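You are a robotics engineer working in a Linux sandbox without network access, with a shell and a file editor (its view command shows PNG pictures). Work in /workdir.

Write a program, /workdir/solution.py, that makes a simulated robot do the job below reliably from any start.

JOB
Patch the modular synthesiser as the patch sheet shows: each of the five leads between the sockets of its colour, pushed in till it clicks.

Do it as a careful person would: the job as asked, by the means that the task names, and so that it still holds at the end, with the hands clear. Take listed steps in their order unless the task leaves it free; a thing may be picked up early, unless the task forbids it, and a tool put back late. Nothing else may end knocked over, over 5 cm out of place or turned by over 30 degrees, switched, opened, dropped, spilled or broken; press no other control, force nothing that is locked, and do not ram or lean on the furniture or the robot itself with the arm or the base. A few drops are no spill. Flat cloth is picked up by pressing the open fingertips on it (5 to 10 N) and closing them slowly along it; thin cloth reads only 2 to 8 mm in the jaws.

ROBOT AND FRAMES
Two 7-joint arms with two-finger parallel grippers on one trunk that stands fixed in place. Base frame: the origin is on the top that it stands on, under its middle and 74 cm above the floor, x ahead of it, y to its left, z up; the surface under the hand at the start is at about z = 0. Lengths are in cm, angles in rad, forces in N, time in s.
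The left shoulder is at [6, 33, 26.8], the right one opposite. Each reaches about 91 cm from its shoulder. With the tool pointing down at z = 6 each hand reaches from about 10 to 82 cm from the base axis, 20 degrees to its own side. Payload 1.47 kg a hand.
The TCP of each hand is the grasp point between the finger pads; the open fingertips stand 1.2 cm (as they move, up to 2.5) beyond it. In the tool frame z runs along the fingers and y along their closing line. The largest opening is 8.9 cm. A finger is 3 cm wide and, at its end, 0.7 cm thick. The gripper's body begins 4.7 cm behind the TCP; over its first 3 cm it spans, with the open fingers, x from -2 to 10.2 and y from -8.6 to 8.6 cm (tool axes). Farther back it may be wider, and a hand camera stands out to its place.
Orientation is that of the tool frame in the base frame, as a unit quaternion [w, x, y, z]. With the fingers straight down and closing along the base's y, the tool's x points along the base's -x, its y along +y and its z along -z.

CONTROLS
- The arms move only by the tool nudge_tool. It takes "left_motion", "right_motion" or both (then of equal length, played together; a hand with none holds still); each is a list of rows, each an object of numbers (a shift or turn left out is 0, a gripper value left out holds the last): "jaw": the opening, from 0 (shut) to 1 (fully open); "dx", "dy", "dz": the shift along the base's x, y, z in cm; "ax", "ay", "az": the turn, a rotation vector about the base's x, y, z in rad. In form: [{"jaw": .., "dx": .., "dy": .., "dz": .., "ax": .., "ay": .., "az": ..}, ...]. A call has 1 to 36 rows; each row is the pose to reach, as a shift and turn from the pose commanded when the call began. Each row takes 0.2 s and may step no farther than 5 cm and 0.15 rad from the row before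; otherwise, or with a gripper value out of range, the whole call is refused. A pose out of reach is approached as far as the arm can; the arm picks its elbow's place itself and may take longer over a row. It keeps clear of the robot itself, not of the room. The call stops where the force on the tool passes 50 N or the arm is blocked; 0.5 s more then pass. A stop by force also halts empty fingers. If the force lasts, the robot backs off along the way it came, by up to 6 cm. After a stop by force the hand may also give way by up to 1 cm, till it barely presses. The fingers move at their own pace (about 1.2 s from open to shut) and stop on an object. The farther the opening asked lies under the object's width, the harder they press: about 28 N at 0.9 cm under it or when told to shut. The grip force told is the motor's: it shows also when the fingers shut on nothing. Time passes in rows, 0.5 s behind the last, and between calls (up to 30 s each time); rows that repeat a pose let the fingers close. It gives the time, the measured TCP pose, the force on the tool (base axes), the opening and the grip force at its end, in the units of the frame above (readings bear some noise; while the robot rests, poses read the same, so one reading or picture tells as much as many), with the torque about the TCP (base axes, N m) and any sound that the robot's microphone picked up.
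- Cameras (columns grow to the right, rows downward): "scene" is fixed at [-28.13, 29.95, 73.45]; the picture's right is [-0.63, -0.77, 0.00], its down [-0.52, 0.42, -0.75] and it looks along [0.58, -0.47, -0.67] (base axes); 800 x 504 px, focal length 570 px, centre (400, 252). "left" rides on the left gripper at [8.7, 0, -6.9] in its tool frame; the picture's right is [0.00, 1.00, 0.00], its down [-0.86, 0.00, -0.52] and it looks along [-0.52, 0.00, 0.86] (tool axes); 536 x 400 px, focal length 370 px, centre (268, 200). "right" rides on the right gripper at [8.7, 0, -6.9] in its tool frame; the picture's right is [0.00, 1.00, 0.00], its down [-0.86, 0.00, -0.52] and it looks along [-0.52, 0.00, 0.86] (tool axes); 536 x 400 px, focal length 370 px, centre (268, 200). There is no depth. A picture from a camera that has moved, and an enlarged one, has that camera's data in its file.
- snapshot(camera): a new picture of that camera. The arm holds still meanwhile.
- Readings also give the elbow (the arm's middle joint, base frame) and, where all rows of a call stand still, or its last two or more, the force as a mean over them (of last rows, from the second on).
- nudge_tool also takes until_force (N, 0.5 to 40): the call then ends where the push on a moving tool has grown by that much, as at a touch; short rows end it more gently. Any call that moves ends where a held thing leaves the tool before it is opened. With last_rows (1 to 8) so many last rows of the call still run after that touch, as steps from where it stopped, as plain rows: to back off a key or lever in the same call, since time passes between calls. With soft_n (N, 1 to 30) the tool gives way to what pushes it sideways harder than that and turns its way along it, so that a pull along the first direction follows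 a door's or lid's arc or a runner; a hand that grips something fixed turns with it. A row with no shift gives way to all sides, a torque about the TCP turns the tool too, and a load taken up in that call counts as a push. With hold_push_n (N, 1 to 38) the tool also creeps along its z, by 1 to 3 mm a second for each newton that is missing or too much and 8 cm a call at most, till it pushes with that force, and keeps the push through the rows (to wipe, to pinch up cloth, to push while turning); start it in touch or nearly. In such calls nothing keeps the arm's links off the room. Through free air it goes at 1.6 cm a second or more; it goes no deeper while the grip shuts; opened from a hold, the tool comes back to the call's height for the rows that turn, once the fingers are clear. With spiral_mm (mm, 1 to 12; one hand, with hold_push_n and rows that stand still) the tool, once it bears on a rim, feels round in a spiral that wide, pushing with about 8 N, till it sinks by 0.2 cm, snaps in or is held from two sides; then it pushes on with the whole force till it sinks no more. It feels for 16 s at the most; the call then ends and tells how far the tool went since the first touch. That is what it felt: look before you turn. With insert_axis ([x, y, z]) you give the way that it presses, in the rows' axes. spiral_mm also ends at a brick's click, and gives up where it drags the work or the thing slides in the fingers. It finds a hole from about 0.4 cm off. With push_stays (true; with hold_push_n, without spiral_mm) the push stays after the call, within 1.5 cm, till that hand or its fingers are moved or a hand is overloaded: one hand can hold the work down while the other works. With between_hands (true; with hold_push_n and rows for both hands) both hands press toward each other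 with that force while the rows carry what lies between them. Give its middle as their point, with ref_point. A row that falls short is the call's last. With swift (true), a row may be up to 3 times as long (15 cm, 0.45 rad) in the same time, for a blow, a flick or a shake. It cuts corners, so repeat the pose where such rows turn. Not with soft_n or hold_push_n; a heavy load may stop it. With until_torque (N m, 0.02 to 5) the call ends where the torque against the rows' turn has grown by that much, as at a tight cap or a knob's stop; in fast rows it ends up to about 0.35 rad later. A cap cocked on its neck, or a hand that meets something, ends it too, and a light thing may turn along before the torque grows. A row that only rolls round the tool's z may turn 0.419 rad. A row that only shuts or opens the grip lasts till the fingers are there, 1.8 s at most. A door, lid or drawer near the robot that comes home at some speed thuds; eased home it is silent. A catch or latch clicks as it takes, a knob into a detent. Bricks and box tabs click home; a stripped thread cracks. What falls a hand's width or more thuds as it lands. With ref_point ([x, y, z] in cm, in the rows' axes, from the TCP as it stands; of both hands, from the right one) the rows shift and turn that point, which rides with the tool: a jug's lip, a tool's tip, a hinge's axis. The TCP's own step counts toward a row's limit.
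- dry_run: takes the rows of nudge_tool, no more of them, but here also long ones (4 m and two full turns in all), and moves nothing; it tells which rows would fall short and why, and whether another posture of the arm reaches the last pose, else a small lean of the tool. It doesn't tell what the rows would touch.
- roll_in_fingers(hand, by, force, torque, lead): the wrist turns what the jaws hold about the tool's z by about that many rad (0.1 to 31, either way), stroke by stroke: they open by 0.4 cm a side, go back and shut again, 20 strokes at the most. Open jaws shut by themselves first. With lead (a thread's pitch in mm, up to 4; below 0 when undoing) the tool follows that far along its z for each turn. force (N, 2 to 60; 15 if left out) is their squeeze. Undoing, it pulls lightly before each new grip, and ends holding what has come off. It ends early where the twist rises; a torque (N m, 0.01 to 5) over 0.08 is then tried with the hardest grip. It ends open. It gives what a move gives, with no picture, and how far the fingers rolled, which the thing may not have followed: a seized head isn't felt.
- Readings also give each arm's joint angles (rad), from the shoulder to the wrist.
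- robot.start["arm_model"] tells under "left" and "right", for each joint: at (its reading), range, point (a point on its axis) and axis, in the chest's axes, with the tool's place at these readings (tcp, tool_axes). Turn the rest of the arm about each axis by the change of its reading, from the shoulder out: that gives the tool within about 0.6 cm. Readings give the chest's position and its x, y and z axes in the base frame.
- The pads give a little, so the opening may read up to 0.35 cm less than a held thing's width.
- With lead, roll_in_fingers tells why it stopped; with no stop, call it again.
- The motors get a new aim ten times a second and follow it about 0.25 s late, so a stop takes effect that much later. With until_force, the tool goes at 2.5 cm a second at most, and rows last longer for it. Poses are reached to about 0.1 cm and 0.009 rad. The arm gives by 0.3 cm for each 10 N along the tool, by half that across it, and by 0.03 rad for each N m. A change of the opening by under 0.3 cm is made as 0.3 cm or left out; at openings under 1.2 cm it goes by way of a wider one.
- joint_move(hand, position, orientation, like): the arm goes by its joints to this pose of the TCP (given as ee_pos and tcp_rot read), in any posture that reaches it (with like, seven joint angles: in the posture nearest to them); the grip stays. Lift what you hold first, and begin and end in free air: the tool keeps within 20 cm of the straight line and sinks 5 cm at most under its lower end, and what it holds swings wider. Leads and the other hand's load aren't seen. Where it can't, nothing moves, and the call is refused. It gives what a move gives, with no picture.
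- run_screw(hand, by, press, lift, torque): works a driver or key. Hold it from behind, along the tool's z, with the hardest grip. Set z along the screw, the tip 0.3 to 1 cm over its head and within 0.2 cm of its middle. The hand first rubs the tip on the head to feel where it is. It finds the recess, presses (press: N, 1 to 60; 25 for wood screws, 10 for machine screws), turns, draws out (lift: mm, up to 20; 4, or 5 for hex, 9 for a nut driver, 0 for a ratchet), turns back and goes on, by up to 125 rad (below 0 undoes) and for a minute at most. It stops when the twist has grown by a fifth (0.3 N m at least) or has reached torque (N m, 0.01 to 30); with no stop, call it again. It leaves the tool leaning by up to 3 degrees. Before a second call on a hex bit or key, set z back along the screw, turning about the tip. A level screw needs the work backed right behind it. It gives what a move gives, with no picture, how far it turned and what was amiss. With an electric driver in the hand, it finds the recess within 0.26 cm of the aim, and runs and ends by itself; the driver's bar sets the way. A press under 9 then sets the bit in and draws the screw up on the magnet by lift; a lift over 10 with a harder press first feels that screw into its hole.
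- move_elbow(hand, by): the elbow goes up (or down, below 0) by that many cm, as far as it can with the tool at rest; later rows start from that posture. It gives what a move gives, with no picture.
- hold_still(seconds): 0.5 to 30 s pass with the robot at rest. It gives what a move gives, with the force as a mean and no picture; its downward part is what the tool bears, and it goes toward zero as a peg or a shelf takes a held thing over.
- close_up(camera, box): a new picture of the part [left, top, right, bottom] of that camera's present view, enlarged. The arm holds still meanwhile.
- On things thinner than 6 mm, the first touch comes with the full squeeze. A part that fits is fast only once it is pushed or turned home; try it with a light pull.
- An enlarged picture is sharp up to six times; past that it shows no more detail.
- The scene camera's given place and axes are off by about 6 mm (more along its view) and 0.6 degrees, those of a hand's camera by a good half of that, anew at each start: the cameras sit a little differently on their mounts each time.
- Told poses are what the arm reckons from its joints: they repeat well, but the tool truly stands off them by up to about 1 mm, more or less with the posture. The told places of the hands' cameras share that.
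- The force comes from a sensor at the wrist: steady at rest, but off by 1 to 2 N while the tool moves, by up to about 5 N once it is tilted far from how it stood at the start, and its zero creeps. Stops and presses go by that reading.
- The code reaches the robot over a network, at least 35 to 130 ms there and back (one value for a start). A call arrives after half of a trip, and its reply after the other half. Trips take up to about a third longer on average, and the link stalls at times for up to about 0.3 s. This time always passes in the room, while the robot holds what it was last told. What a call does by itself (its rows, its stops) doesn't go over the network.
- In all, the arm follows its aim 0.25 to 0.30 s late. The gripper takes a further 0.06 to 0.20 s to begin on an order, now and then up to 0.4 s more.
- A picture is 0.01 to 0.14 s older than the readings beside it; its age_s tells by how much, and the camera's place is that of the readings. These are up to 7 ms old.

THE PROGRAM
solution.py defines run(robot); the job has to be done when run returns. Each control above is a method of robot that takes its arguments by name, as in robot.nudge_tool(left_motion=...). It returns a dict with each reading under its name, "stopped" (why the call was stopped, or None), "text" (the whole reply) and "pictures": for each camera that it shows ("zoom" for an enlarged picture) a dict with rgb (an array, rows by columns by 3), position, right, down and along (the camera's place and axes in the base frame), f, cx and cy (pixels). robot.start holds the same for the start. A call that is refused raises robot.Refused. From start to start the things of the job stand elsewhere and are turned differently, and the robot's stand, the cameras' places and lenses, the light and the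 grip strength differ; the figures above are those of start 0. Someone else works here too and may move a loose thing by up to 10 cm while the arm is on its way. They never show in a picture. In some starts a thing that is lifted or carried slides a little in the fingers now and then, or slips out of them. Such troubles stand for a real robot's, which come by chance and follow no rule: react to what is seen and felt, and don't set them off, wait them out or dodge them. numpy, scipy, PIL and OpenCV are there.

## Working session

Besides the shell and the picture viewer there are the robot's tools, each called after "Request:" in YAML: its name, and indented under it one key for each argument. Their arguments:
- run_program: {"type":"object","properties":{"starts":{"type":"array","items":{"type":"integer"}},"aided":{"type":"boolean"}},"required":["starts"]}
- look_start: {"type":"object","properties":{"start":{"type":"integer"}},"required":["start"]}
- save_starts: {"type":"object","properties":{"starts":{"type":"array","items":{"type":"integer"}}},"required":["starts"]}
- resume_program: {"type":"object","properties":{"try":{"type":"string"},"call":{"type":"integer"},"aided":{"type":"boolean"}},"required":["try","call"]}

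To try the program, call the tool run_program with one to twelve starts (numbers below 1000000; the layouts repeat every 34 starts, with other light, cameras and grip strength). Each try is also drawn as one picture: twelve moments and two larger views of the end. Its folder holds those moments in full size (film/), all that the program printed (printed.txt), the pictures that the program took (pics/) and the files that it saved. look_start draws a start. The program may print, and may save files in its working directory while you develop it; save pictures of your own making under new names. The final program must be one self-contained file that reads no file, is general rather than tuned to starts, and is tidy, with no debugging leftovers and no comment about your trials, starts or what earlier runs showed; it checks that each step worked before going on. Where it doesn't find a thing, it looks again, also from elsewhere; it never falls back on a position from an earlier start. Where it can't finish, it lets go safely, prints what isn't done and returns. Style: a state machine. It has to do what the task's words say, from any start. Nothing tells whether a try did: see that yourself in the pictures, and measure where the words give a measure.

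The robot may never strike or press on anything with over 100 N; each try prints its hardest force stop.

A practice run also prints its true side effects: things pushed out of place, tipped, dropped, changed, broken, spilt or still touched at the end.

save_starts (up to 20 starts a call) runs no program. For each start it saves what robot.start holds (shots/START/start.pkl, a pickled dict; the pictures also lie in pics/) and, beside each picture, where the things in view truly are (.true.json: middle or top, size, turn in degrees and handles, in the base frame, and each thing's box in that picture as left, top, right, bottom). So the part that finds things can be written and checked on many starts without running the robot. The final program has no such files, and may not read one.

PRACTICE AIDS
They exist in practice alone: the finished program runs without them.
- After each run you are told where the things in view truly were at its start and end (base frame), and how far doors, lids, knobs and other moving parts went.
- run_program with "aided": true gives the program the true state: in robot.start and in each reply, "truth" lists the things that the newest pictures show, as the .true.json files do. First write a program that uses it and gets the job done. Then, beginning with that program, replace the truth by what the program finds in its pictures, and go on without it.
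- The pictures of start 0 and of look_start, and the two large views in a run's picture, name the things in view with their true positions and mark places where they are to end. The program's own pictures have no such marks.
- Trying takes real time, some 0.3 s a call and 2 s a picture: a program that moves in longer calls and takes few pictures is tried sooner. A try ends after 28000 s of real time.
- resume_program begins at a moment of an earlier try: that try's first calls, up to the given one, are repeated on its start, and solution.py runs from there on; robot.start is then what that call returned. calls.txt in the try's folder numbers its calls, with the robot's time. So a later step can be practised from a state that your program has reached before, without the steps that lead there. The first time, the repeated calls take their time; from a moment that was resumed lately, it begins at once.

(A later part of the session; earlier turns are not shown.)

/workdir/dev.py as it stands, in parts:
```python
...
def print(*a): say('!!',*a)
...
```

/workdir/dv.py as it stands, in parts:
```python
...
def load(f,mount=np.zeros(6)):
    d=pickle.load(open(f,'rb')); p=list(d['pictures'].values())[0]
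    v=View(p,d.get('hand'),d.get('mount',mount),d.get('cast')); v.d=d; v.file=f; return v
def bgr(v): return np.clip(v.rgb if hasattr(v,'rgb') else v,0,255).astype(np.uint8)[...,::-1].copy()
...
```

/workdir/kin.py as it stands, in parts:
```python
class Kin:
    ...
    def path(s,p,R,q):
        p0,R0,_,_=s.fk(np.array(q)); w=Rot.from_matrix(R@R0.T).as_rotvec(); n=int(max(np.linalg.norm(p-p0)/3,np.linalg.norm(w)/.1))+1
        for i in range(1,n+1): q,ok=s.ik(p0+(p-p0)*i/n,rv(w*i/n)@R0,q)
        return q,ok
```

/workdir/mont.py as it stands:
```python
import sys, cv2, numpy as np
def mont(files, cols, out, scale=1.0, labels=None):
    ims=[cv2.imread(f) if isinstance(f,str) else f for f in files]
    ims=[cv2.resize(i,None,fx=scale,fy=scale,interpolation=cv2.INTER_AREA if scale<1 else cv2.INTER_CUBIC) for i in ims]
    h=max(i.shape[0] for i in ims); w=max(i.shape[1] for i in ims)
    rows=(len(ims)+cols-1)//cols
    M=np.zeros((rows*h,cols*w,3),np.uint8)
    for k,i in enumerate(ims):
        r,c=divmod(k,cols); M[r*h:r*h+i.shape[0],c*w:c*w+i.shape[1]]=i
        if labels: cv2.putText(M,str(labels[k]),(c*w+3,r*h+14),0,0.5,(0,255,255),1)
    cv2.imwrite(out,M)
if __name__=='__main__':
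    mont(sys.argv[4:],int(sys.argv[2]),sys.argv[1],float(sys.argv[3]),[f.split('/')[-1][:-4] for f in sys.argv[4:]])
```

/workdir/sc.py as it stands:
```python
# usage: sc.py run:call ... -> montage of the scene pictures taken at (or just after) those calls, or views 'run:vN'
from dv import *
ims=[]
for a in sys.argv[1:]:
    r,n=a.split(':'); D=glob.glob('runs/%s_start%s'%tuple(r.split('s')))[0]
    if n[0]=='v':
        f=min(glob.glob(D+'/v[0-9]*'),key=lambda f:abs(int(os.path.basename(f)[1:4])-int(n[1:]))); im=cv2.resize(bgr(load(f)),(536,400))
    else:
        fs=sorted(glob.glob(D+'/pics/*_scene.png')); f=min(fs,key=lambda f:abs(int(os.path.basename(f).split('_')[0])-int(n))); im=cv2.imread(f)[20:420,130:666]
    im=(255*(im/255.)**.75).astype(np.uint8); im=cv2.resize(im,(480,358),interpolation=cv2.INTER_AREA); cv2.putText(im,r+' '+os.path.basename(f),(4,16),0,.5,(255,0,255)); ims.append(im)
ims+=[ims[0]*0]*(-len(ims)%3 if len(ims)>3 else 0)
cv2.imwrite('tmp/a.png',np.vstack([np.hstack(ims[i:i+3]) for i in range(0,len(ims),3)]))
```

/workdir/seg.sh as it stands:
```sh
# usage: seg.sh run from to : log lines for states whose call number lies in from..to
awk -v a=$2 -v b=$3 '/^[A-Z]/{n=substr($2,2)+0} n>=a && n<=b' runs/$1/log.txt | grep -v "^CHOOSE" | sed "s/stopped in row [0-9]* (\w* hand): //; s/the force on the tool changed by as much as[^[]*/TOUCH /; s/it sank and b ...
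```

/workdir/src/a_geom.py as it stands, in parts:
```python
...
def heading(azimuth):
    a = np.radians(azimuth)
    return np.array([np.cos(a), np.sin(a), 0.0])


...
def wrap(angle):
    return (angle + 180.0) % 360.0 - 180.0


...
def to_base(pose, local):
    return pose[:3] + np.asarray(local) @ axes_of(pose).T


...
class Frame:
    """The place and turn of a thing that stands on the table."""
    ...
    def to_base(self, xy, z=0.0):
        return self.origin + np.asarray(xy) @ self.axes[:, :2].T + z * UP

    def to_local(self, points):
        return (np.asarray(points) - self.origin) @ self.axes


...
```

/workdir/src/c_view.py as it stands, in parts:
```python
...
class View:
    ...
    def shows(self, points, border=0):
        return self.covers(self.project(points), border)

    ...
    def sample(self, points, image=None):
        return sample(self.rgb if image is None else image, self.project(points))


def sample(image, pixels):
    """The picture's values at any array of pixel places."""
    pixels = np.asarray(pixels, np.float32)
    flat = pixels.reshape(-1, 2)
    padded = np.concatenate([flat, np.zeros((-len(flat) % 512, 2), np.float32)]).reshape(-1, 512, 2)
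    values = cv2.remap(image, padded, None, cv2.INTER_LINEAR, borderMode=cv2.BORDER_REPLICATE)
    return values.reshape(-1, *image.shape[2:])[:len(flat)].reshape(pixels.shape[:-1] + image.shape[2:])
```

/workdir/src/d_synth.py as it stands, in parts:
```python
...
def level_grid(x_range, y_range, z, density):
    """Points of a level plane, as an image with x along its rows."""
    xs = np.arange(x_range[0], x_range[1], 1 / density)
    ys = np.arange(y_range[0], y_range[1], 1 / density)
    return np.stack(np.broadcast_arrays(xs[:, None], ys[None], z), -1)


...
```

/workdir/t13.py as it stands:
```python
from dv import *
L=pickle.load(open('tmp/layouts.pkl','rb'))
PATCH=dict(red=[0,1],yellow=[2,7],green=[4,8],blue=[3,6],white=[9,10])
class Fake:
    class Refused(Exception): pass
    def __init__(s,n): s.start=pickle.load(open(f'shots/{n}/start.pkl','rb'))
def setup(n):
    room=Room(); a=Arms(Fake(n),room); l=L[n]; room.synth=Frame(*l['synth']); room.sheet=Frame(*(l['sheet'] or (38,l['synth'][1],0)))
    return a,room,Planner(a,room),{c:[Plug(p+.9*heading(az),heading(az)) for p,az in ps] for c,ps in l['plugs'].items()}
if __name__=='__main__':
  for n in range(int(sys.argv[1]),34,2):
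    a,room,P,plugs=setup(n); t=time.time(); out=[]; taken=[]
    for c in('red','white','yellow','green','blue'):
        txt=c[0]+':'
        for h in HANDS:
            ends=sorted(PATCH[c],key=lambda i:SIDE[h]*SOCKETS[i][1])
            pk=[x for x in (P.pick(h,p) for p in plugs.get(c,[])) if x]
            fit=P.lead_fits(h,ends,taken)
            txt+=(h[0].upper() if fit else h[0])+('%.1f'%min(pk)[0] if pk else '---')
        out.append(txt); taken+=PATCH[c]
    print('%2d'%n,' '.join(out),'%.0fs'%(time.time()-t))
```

View /workdir/tmp/a.png

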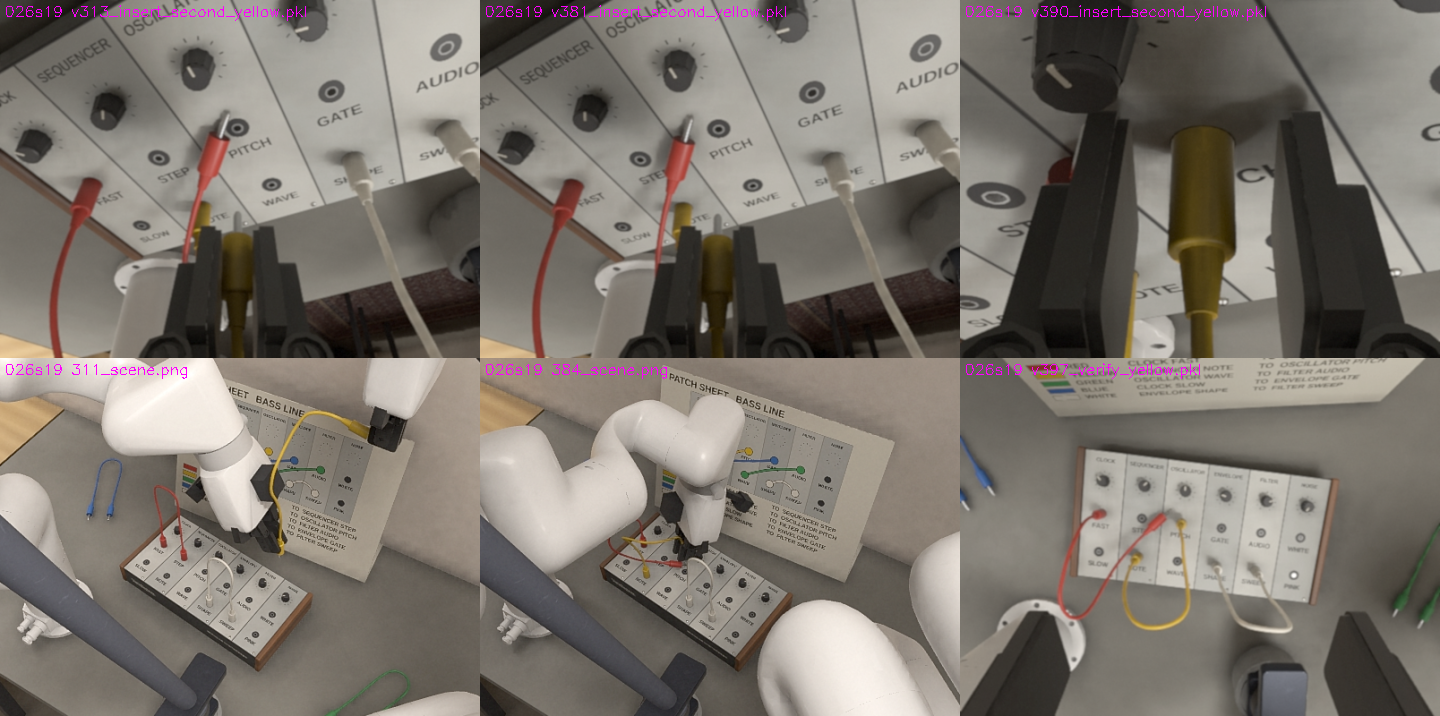

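```bash
cd /workdir; for a in "025_start19 72" "025_start21 90" "025_start9 79" "026_start19 67"; do set -- $a; echo "== $1"; sed -n "$(($2-7)),$(($2+2))p" runs/$1/log.txt | sed "s/stopped in row [0-9]* (\w* hand): //; s/the force on the tool changed by as much as[^[]*/TOUCH /" | cut -c1-140; done; grep "^\(35[6-9]\|36[01]\):" runs/025_start21/calls.txt;  grep "^\(34[1-6]\):" runs/025_start9/calls.txt; grep "^\(28[5-9]\|29[0-2]\):" runs/026_start19/calls.txt; python - <<'E'
from dv import *
v=load(sorted(glob.glob('runs/026_start19/v28*'))[-1]); print(v.file,v.d['pose'],v.d['synth'])
E
python sc.py 026s19:v276 026s19:v284 026s19:v288 025s21:345 025s9:330 025s9:350
```

```text
== 025_start19
RECOVER #282 t=523 real=726 yellow left 
INSERT_SECOND #285 t=526 real=730 yellow left 
!! INSERT_SECOND: the right hand fell short
RECOVER #288 t=528 real=735 yellow left 
INSERT_SECOND #291 t=531 real=740 yellow left 
!! INSERT_SECOND: the right hand fell short
RECOVER #294 t=533 real=744 yellow left 
   #296  ['heard: pop'] [('right', [19.92, 18.37, 36.41], [-1.1, 0.8, 1.6], 1.15)] 
INSERT_SECOND #297 t=536 real=748 yellow left 
!! INSERT_SECOND: the right hand fell short
== 025_start21
RECOVER #338 t=646 real=997 green right 
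INSERT_FIRST #341 t=648 real=1005 green right 
   #346 TOUCH [] [('left', [20.02, -6.93, 8.65], [0.2, -1.1, 0.5], 1.24)] d0.62
   #348 held_plug 0.72 [0.47 0.03 2.41] [0.28 0.   0.96] err [-0.03  0.03  0.01] tilt 2/1
   #350 TOUCH [] [('left', [21.41, -7.36, 7.87], [-0.3, -0.8, 0.7], 1.24)] d0.76
   #354 TOUCH ['heard: snap'] [('left', [21.42, -7.01, 7.77], [-0.9, -2.9, 0.0], 1.24)] d1.46
TAKE #358 t=682 real=1104 green right 
   #360  ['heard: pop'] [] 
   #365 plug_in_air 0.83 [ 21.33 -18.04  23.72] [ 0.01 -0.87 -0.5 ] err [ 0.02 -0.26 -0.33] tilt 60/56
   #368 TOUCH [] [('left', [21.34, -14.85, 26.73], [0.1, 1.2, 1.5], 3.43)] 
== 025_start9
INSERT_FIRST #325 t=595 real=880 green right 
   #330 TOUCH [] [('left', [18.53, -4.07, 9.49], [0.7, -0.1, 0.1], 1.23)] d-0.11
   #332 held_plug 0.81 [-0.1  -0.02  3.64] [0.42 0.   0.91] err [-0.09  0.03  0.06] tilt 1/3
   #334 TOUCH [] [('left', [19.83, -4.53, 8.68], [0.6, 2.6, 2.8], 1.23)] d0.76
   #335 TOUCH [] [('left', [19.82, -4.63, 8.61], [1.7, -2.3, -0.2], 1.16)] d0.82
   #339 TOUCH ['heard: snap'] [('left', [19.82, -5.61, 7.73], [0.0, 0.4, 0.0], 1.16)] d1.51
TAKE #343 t=629 real=963 green right 
   #345  ['heard: pop'] [] 
   #350 plug_in_air 0.84 [ 19.81 -16.15  23.68] [ 0.01 -0.88 -0.48] err [ 0.   -0.06 -0.28] tilt 61/55
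   #353 TOUCH [] [('left', [19.78, -12.91, 26.52], [1.4, 1.7, 0.0], 3.41)] 
== 026_start19
INSERT_FIRST #273 t=553 real=1265 yellow right 
   #278 TOUCH [] [('left', [19.28, 18.66, 9.43], [0.3, -0.2, 1.0], 1.25)] d-0.05
   #280 held_plug 0.69 [-0.27 -0.    3.66] [0.41 0.   0.91] err [0.01 0.05 0.01] tilt 0/0
   #282 TOUCH [] [('left', [20.88, 18.69, 8.53], [0.4, -1.1, 2.1], 1.25)] d0.91
   #284 standing 0.97 [19.44 17.73  5.35] [-0. -0. -1.] err [-0.06  0.03  0.05] tilt 0/0
   #287 TOUCH ['heard: snap'] [('left', [20.05, 18.09, 7.67], [0.4, 0.5, 1.8], 1.25)] d1.56
   #289 standing 0.83 [19.44 17.73  4.7 ] [-0. -0. -1.] err [-0.06  0.03 -0.1 ] tilt 0/0
   #291  ['heard: pop'] [('left', [22.03, 19.47, 25.64], [-0.1, -0.2, 0.3], 2.59)] 
TAKE #293 t=588 real=1386 yellow right 
   #301 plug_in_air 0.95 [19.48  7.85 23.81] [ 0.   -0.76 -0.65] err [-0.03 -0.06 -0.01] tilt 50/50
runs/026_start19/v289_insert_first_yellow.pkl {'left': array([ 19.96,  18.11,   7.67, 394.85,  14.72,   0.08]), 'right': array([ 19.42,   6.16,  33.27, 269.68,  -0.16,  -0.  ])} (np.float64(22.94583692973655), np.float64(9.765084389397368), np.float64(-6.748723522459303))
```

View /workdir/tmp/a.png

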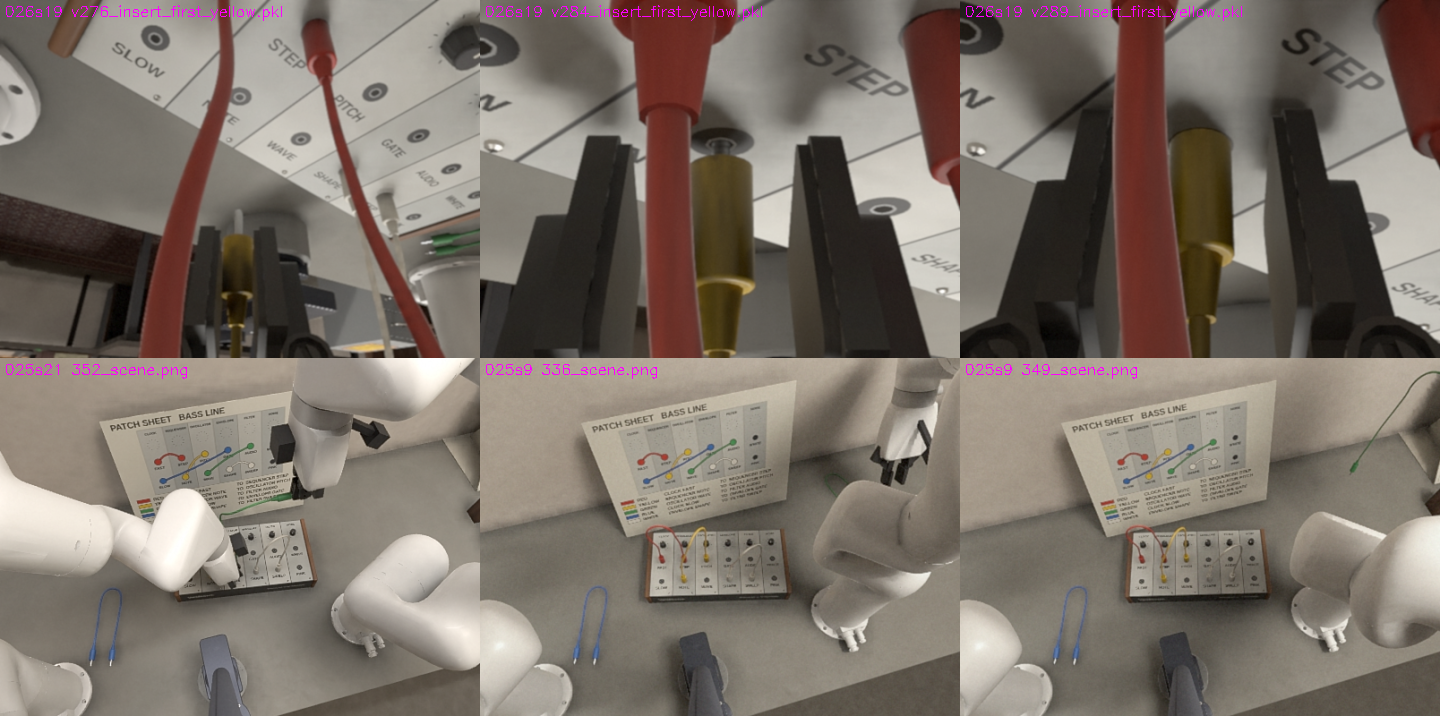

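```bash
cd /workdir; cat e9.py | head -60; bash seg.sh 026_start4 40 110 150 | head -30; python sc.py 026s4:v25 026s4:v27 026s4:v51 026s4:v39 026s4:v41 026s4:v77; ls runs/026_start2/v* | head -20 | sed 's/.*\///' | tr '\n' ' '
```

```text
import io,contextlib
def run(robot):
    out=[]
    with contextlib.redirect_stdout(io.StringIO()): go(robot,out)
    print('\n'.join(out))
def go(robot,out):
    b=B(robot); h='left'
    def rep(r,h,name=None):
        s=''
        if name:
            b.snap('scene',name); rr=b.call('snapshot',camera='scene')
            s=str([(t['name'][:5],t.get('corners',t['centre'])) for t in rr['truth'] if t['name'][:3]=='red' or 'osc' in t['name']])
        out.append(f'{b.pose(h)[0]} F {r[h+"_wrist_force"]} w {r[h+"_grip_width"]} {r["stopped"] and r["stopped"][:40]} {[l for l in r["text"].split(chr(10)) if "heard" in l]}'+s)
    for k in('left','right'): b.move(k,b.cmd[k][0]+[-8,0,6])
    h='right'
    b.jmove(h,[26,-42,20],tool(90)); b.move(h,jaw=.13)
    for t in (0,10,20,30,-10,-20,-30,-45):
        b.move(h,[26,-42,4],tool(90,t)); b.move(h,[26,-42,3.1]); r=b.move(h,[26,-42,1.8],step=.05,until_force=2); out.append(f'tilt {t} z {b.pose(h)[0][2]} F {r[h+"_wrist_force"]}')
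        b.move(h,[26,-42,4])
    b.move(h,[26,-42,20],tool(90,0))
    a=np.radians(4); u=np.array([np.cos(a),np.sin(a),0]); v=np.array([-u[1],u[0],0]); c=np.array([22.3,1.5,0])
    b.jmove('left',c+v*19+[0,0,20],tool(-86,10)); b.move('right',c-v*19+[0,0,20],tool(94,10))
    for h,s in(('left',1),('right',-1)):
        b.move(h,c+s*v*19+[0,0,4.2],jaw=.6); r=b.move(h,c+s*v*16+[0,0,4.2],step=.15,until_force=2.5); rep(r,h)
    mid=(b.pose('left')[0]-b.pose('right')[0])/2
    def both(rows,name):
        r=b.call('nudge_tool',left_motion=rows,right_motion=rows,hold_push_n=15,between_hands=True,ref_point=list(map(float,mid))); rep(r,'left'); rep(r,'right',name); return r
    d=-v*4
    rows=[{}]*6+[dict(dz=.4*i) for i in(1,2,3)]+[dict(dz=1.2,dx=d[0]*i/5,dy=d[1]*i/5) for i in range(1,6)]
    r=both(rows,'c0'); out.append(r['text'][-500:])
    r=both([dict(dz=-.3*i) for i in(1,2,3,4)],'c1')
    for h,s in(('left',1),('right',-1)):
        b.cmd[h]=b.pose(h); b.move(h,b.cmd[h][0]+s*v*2)
    for h in('left','right'): b.move(h,b.cmd[h][0]+[0,0,15])
    h='right'
    b.move(h,[12,-14,20],tool(1))
    b.move(h,[9.2,-14.9,8],tool(1),jaw=.3); b.move(h,[9.2,-14.9,2.7]); r=b.move(h,jaw=0,extra=4); rep(r,h)
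    for i,p in enumerate(([5,-14.9,8],[5,-14.9,20],[8,-14.9,33])):
        rep(b.move(h,p,until_force=3.5,step=1),h,'p%d'%i)
PICK #46 t=83 red right (0, 0)
   #51 refine_lying 1.02 [ 9.14 -9.31  0.6 ] [-0.94  0.33 -0.01] err [-0.11 -0.01  0.01] tilt 90/90
   #53 refine_lying 1.03 [ 9.15 -9.3   0.56] [-0.94  0.34 -0.02] err [-0.1  -0.   -0.02] tilt 89/90
   #59 TOUCH 'right', [9.01, -8.77, 11.38], [0.2, 0.0, -0.4], 0.36)] 
   #60 TOUCH 'right', [9.47, -8.8, 12.19], [2.1, -0.8, -3.8], 0.31)] 
!! PICK: the red lead is caught
RECOVER #62 t=111 red right 
SEARCH #72 t=126 red right 
   [25.03 -1.95  0.  ] -3.3870033341072303 set() {'red': [([9.0, -9.0],), ([7.0, -14.0],)], 'yellow': [([13.0, 26.0], 'white'), ([11.0, 22.0],)], 'gre
PICK #83 t=142 red right (9, 0)
   #89 refine_lying 0.81 [ 9.36 -9.07  0.63] [-0.94  0.35  0.02] err [ 0.11  0.01 -0.59] tilt 91/107
   #91 refine_lying 0.68 [ 9.65 -9.13  0.65] [-0.92  0.4   0.03] err [ 0.38 -0.08 -0.58] tilt 91/107
   #97 TOUCH 'right', [9.8, -8.64, 12.76], [0.3, 0.0, -0.7], 0.31)] 
   #98 the held thing left the tool; the commanded  'right', [10.88, -8.66, 15.32], [0.2, 0.2, 0.3], 0.0)] 
!! PICK: the held thing left the tool; the commanded pose is now the measured one
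RECOVER #99 t=169 red right 
SEARCH #107 t=182 red right 
   [25.04 -1.99  0.  ] -3.3971655140758896 set() {'red': [([5.0, -14.0],)], 'yellow': [([13.0, 26.0], 'white'), ([11.0, 22.0],)], 'green': [([17.0, -2
v010_survey_None.pkl v012_survey_None.pkl v014_survey_None.pkl v016_survey_None.pkl v018_survey_None.pkl v020_survey_None.pkl v022_survey_None.pkl v024_survey_None.pkl v026_survey_None.pkl v033_survey_None.pkl v035_survey_None.pkl v037_survey_None.pkl v039_survey_None.pkl v051_survey_None.pkl v053_survey_None.pkl v055_survey_None.pkl v057_survey_None.pkl v059_survey_None.pkl v070_survey_None.pkl v079_survey_None.pkl 
```

View /workdir/tmp/a.png

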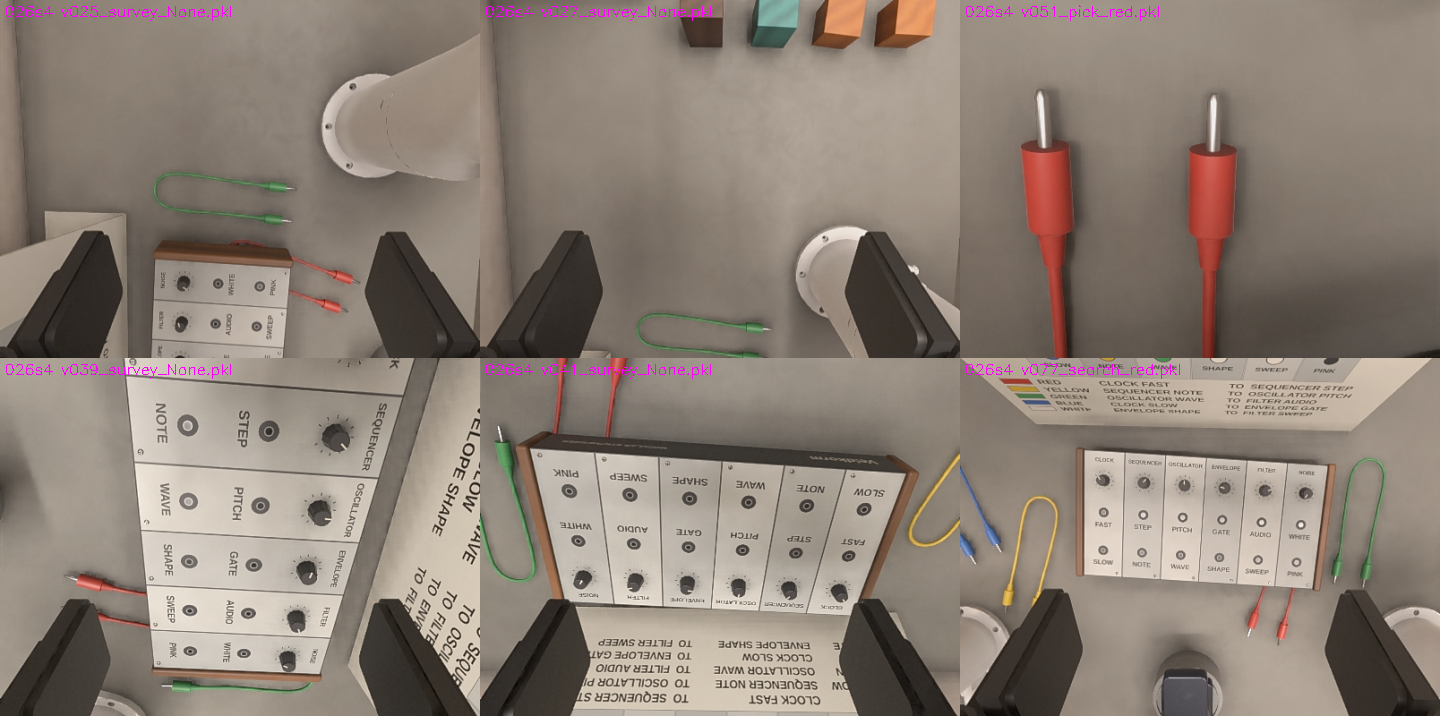

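```bash
cd /workdir; cat > t57.py <<'E'
from dv import *
ims=[]
for a in sys.argv[1:]:
    r,n=a.split(':'); D=glob.glob('runs/%s_start%s'%tuple(r.split('s')))[0]
    f=min(glob.glob(D+'/v[0-9]*'),key=lambda f:abs(int(os.path.basename(f)[1:4])-int(n))); v=load(f); fr=Frame(*v.d['synth'])
    g=level_grid((-22,10),(-28,4),.2,12)[::-1,::-1]; P=fr.to_base(g[...,:2],.2); im=bgr(v.sample(P)*v.shows(P)[...,None]*1.3)
    px=lambda x,y:(int((4-y)*12),int((10-x)*12))
    cv2.rectangle(im,px(8.2,16),px(-8.2,-16),(255,0,255),1)
    for y in range(-20,-5,2): cv2.line(im,px(-8.2,y),px(-7.8,y),(255,255,0)); 
    for x in range(-8,9,2): cv2.line(im,px(x,-16),px(x,-15.6),(255,255,0)); 
    cv2.putText(im,a,(4,14),0,.5,(255,0,255)); ims.append(im)
ims+=[ims[0]*0]*(-len(ims)%4)
cv2.imwrite('tmp/a.png',np.vstack([np.hstack(ims[i:i+4]) for i in range(0,len(ims),4)]))
E
python t57.py 026s4:25 026s4:23 026s4:17 026s4:77 026s2:24 026s2:22 026s2:16 026s2:39; python - <<'E'
from t13 import *
for n in range(34):
    fr=Frame(*L[n]['synth'])
    for c,ps in L[n]['plugs'].items():
        q=[(fr.to_local(p)[:2].round(1),round(wrap(az-fr.yaw))) for p,az in ps]
        if any(abs(fr.to_local(p-k*heading(az))[1])<16 and abs(fr.to_local(p-k*heading(az))[0])<8.2 for p,az in ps for k in range(2,15)): print(n,c,q,np.round(L[n]['synth'],1))
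E
```

```text
2 red [(array([-14.6, -11. ]), 178), (array([-14.8, -15.2]), 177)] [22.7  1.3  4. ]
3 red [(array([-10.9, -21. ]), -153), (array([ -8.9, -24.7]), -153)] [20.5  4.2 -4. ]
4 red [(array([-12.6,  -9.8]), 165), (array([-13.7, -13.9]), 165)] [23.3 -0.7 -4. ]
11 yellow [(array([-13.9,  21. ]), 153), (array([-15.9,  17.3]), 152)] [26.8 -9.3  4. ]
12 red [(array([-12.3, -19.7]), -143), (array([ -9.8, -23. ]), -143)] [ 24.8  10.5 -10. ]
13 red [(array([  0.4, -20.8]), -141), (array([  3.1, -24.2]), -141)] [22.3 -3.8 -6. ]
17 yellow [(array([-9.4, 23.6]), 144), (array([-11.9,  20.2]), 142)] [ 23.3 -14.3   3. ]
24 green [(array([-18.5, -20.2]), -149), (array([-16.3, -23.8]), -149)] [ 24.3 -24.5   3. ]
25 green [(array([-16.4, -16.1]), -169), (array([-15.6, -20.3]), -169)] [21.7 -2.2  8. ]
31 yellow [(array([-5.8, 22.9]), 158), (array([-7.4, 19.1]), 158)] [ 24.2 -10.3  -8. ]
32 yellow [(array([-17.2,  16.9]), 160), (array([-18.7,  13. ]), 160)] [25.8 -8.7 -7. ]
```

View /workdir/tmp/a.png

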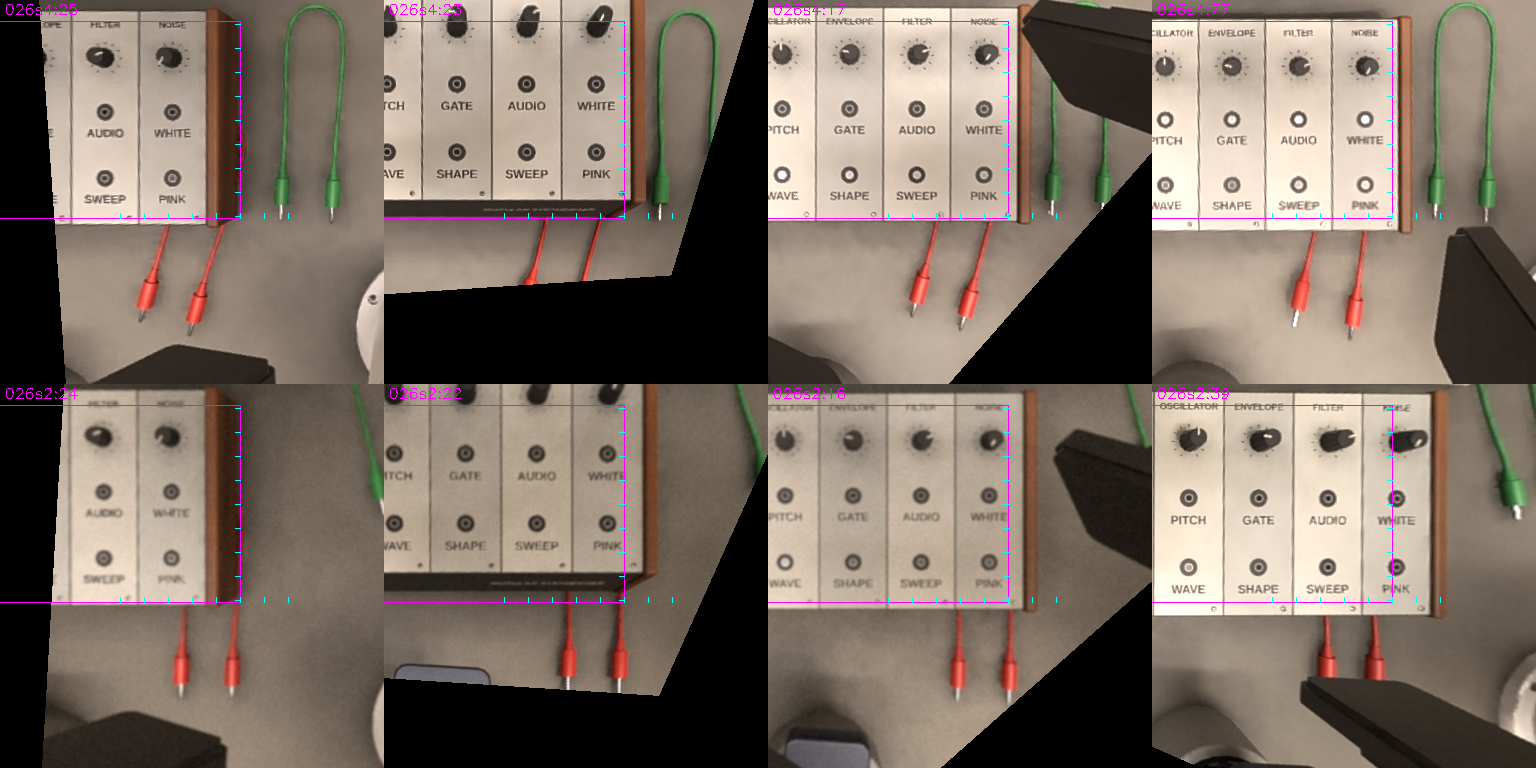

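```bash
cd /workdir; for d in runs/02[56]*; do awk -v d=$(basename $d) '/^[A-Z]/{s=$1; n=$2} (s=="PICK"||s=="CLEAR"||s=="PUT_BACK") && /changed by/{match($0,/\[\(.*/); print d,s,n,$1,substr($0,RSTART,70)}' $d/log.txt; done | cut -c1-130 | head -40; grep -h "" runs/*/printed.txt | grep -i "between\|toward each" | head -3 | cut -c1-600
```

```text
025_start10 CLEAR #48 #61 [('right', [31.73, -35.85, 3.95], [0.8, -1.1, -0.8], 1.15)] 
025_start10 PICK #64 #72 [('right', [29.6, -32.98, 3.26], [0.0, -0.1, 0.1], 1.96)] 
025_start22 PICK #212 #222 [('left', [27.03, 17.91, 2.89], [0.0, -0.7, 1.6], 1.99)] 
025_start5 CLEAR #46 #54 [('right', [22.01, -27.74, 3.22], [-0.9, 0.1, 1.7], 2.59)] 
025_start6 CLEAR #47 #55 [('right', [32.18, -35.54, 2.81], [0.1, 0.3, 0.7], 2.59)] 
026_start1 PUT_BACK #526 #528 [('right', [23.48, -12.39, 33.33], [-0.2, 0.0, -2.7], 1.16)] 
026_start1 PUT_BACK #526 #529 [('right', [23.36, -12.32, 34.2], [-0.1, 0.5, -3.6], 1.16)] 
026_start10 PUT_BACK #55 #61 [('right', [30.99, -35.67, 3.16], [0.6, -0.9, -0.3], 1.15)] 
026_start14 CLEAR #144 #157 [('left', [28.75, 31.33, 3.7], [0.4, -0.1, -0.3], 1.17)] 
026_start16 PICK #227 #240 [('right', [19.34, 16.08, 3.49], [0.3, 0.7, 0.6], 2.0)] 
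026_start16 CLEAR #387 #397 [('left', [22.66, 31.73, 4.06], [-0.3, -0.4, 0.1], 2.55)] 
026_start16 CLEAR #419 #428 [('left', [22.59, 31.81, 4.05], [0.0, -0.4, 0.2], 2.59)] 
026_start16 CLEAR #450 #459 [('left', [22.71, 31.84, 4.06], [-0.3, -0.3, 0.4], 2.59)] 
026_start4 PICK #46 #59 [('right', [9.01, -8.77, 11.38], [0.2, 0.0, -0.4], 0.36)] 
026_start4 PICK #46 #60 [('right', [9.47, -8.8, 12.19], [2.1, -0.8, -3.8], 0.31)] 
026_start4 PICK #83 #97 [('right', [9.8, -8.64, 12.76], [0.3, 0.0, -0.7], 0.31)] 
026_start4 CLEAR #274 #290 [('left', [26.34, 23.2, 3.11], [0.0, -0.1, 0.7], 1.15)] 
026_start4 PICK #389 #397 [('right', [29.42, -29.8, 3.62], [-0.1, 1.0, 0.3], 1.97)] 
```

```bash
cd /workdir && wc -l src/*.py && ls runs | tail -5 && cat mk.sh && cat all15.sh
```

```text
   222 src/a_geom.py
   309 src/b_motion.py
    71 src/c_view.py
   107 src/d_synth.py
    53 src/e_sheet.py
   333 src/f_plug.py
   165 src/g_eyes.py
   338 src/h_plan.py
   547 src/j_job.py
  2145 total
026_start21
026_start25
026_start4
026_start7
026_start8
# usage: mk.sh [python line ...]  -> dev build
cat src/[a-z]_*.py dev.py > solution.py
for l in "$@"; do echo "$l" >> solution.py; done
python -c "import ast;ast.parse(open('solution.py').read())"
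export OMP_NUM_THREADS=1 OPENBLAS_NUM_THREADS=1; python t15.py "range(0,34,2)" > tmp/o0 & python t15.py "range(1,34,2)" > tmp/o1; wait; sort -n tmp/o0 tmp/o1
```

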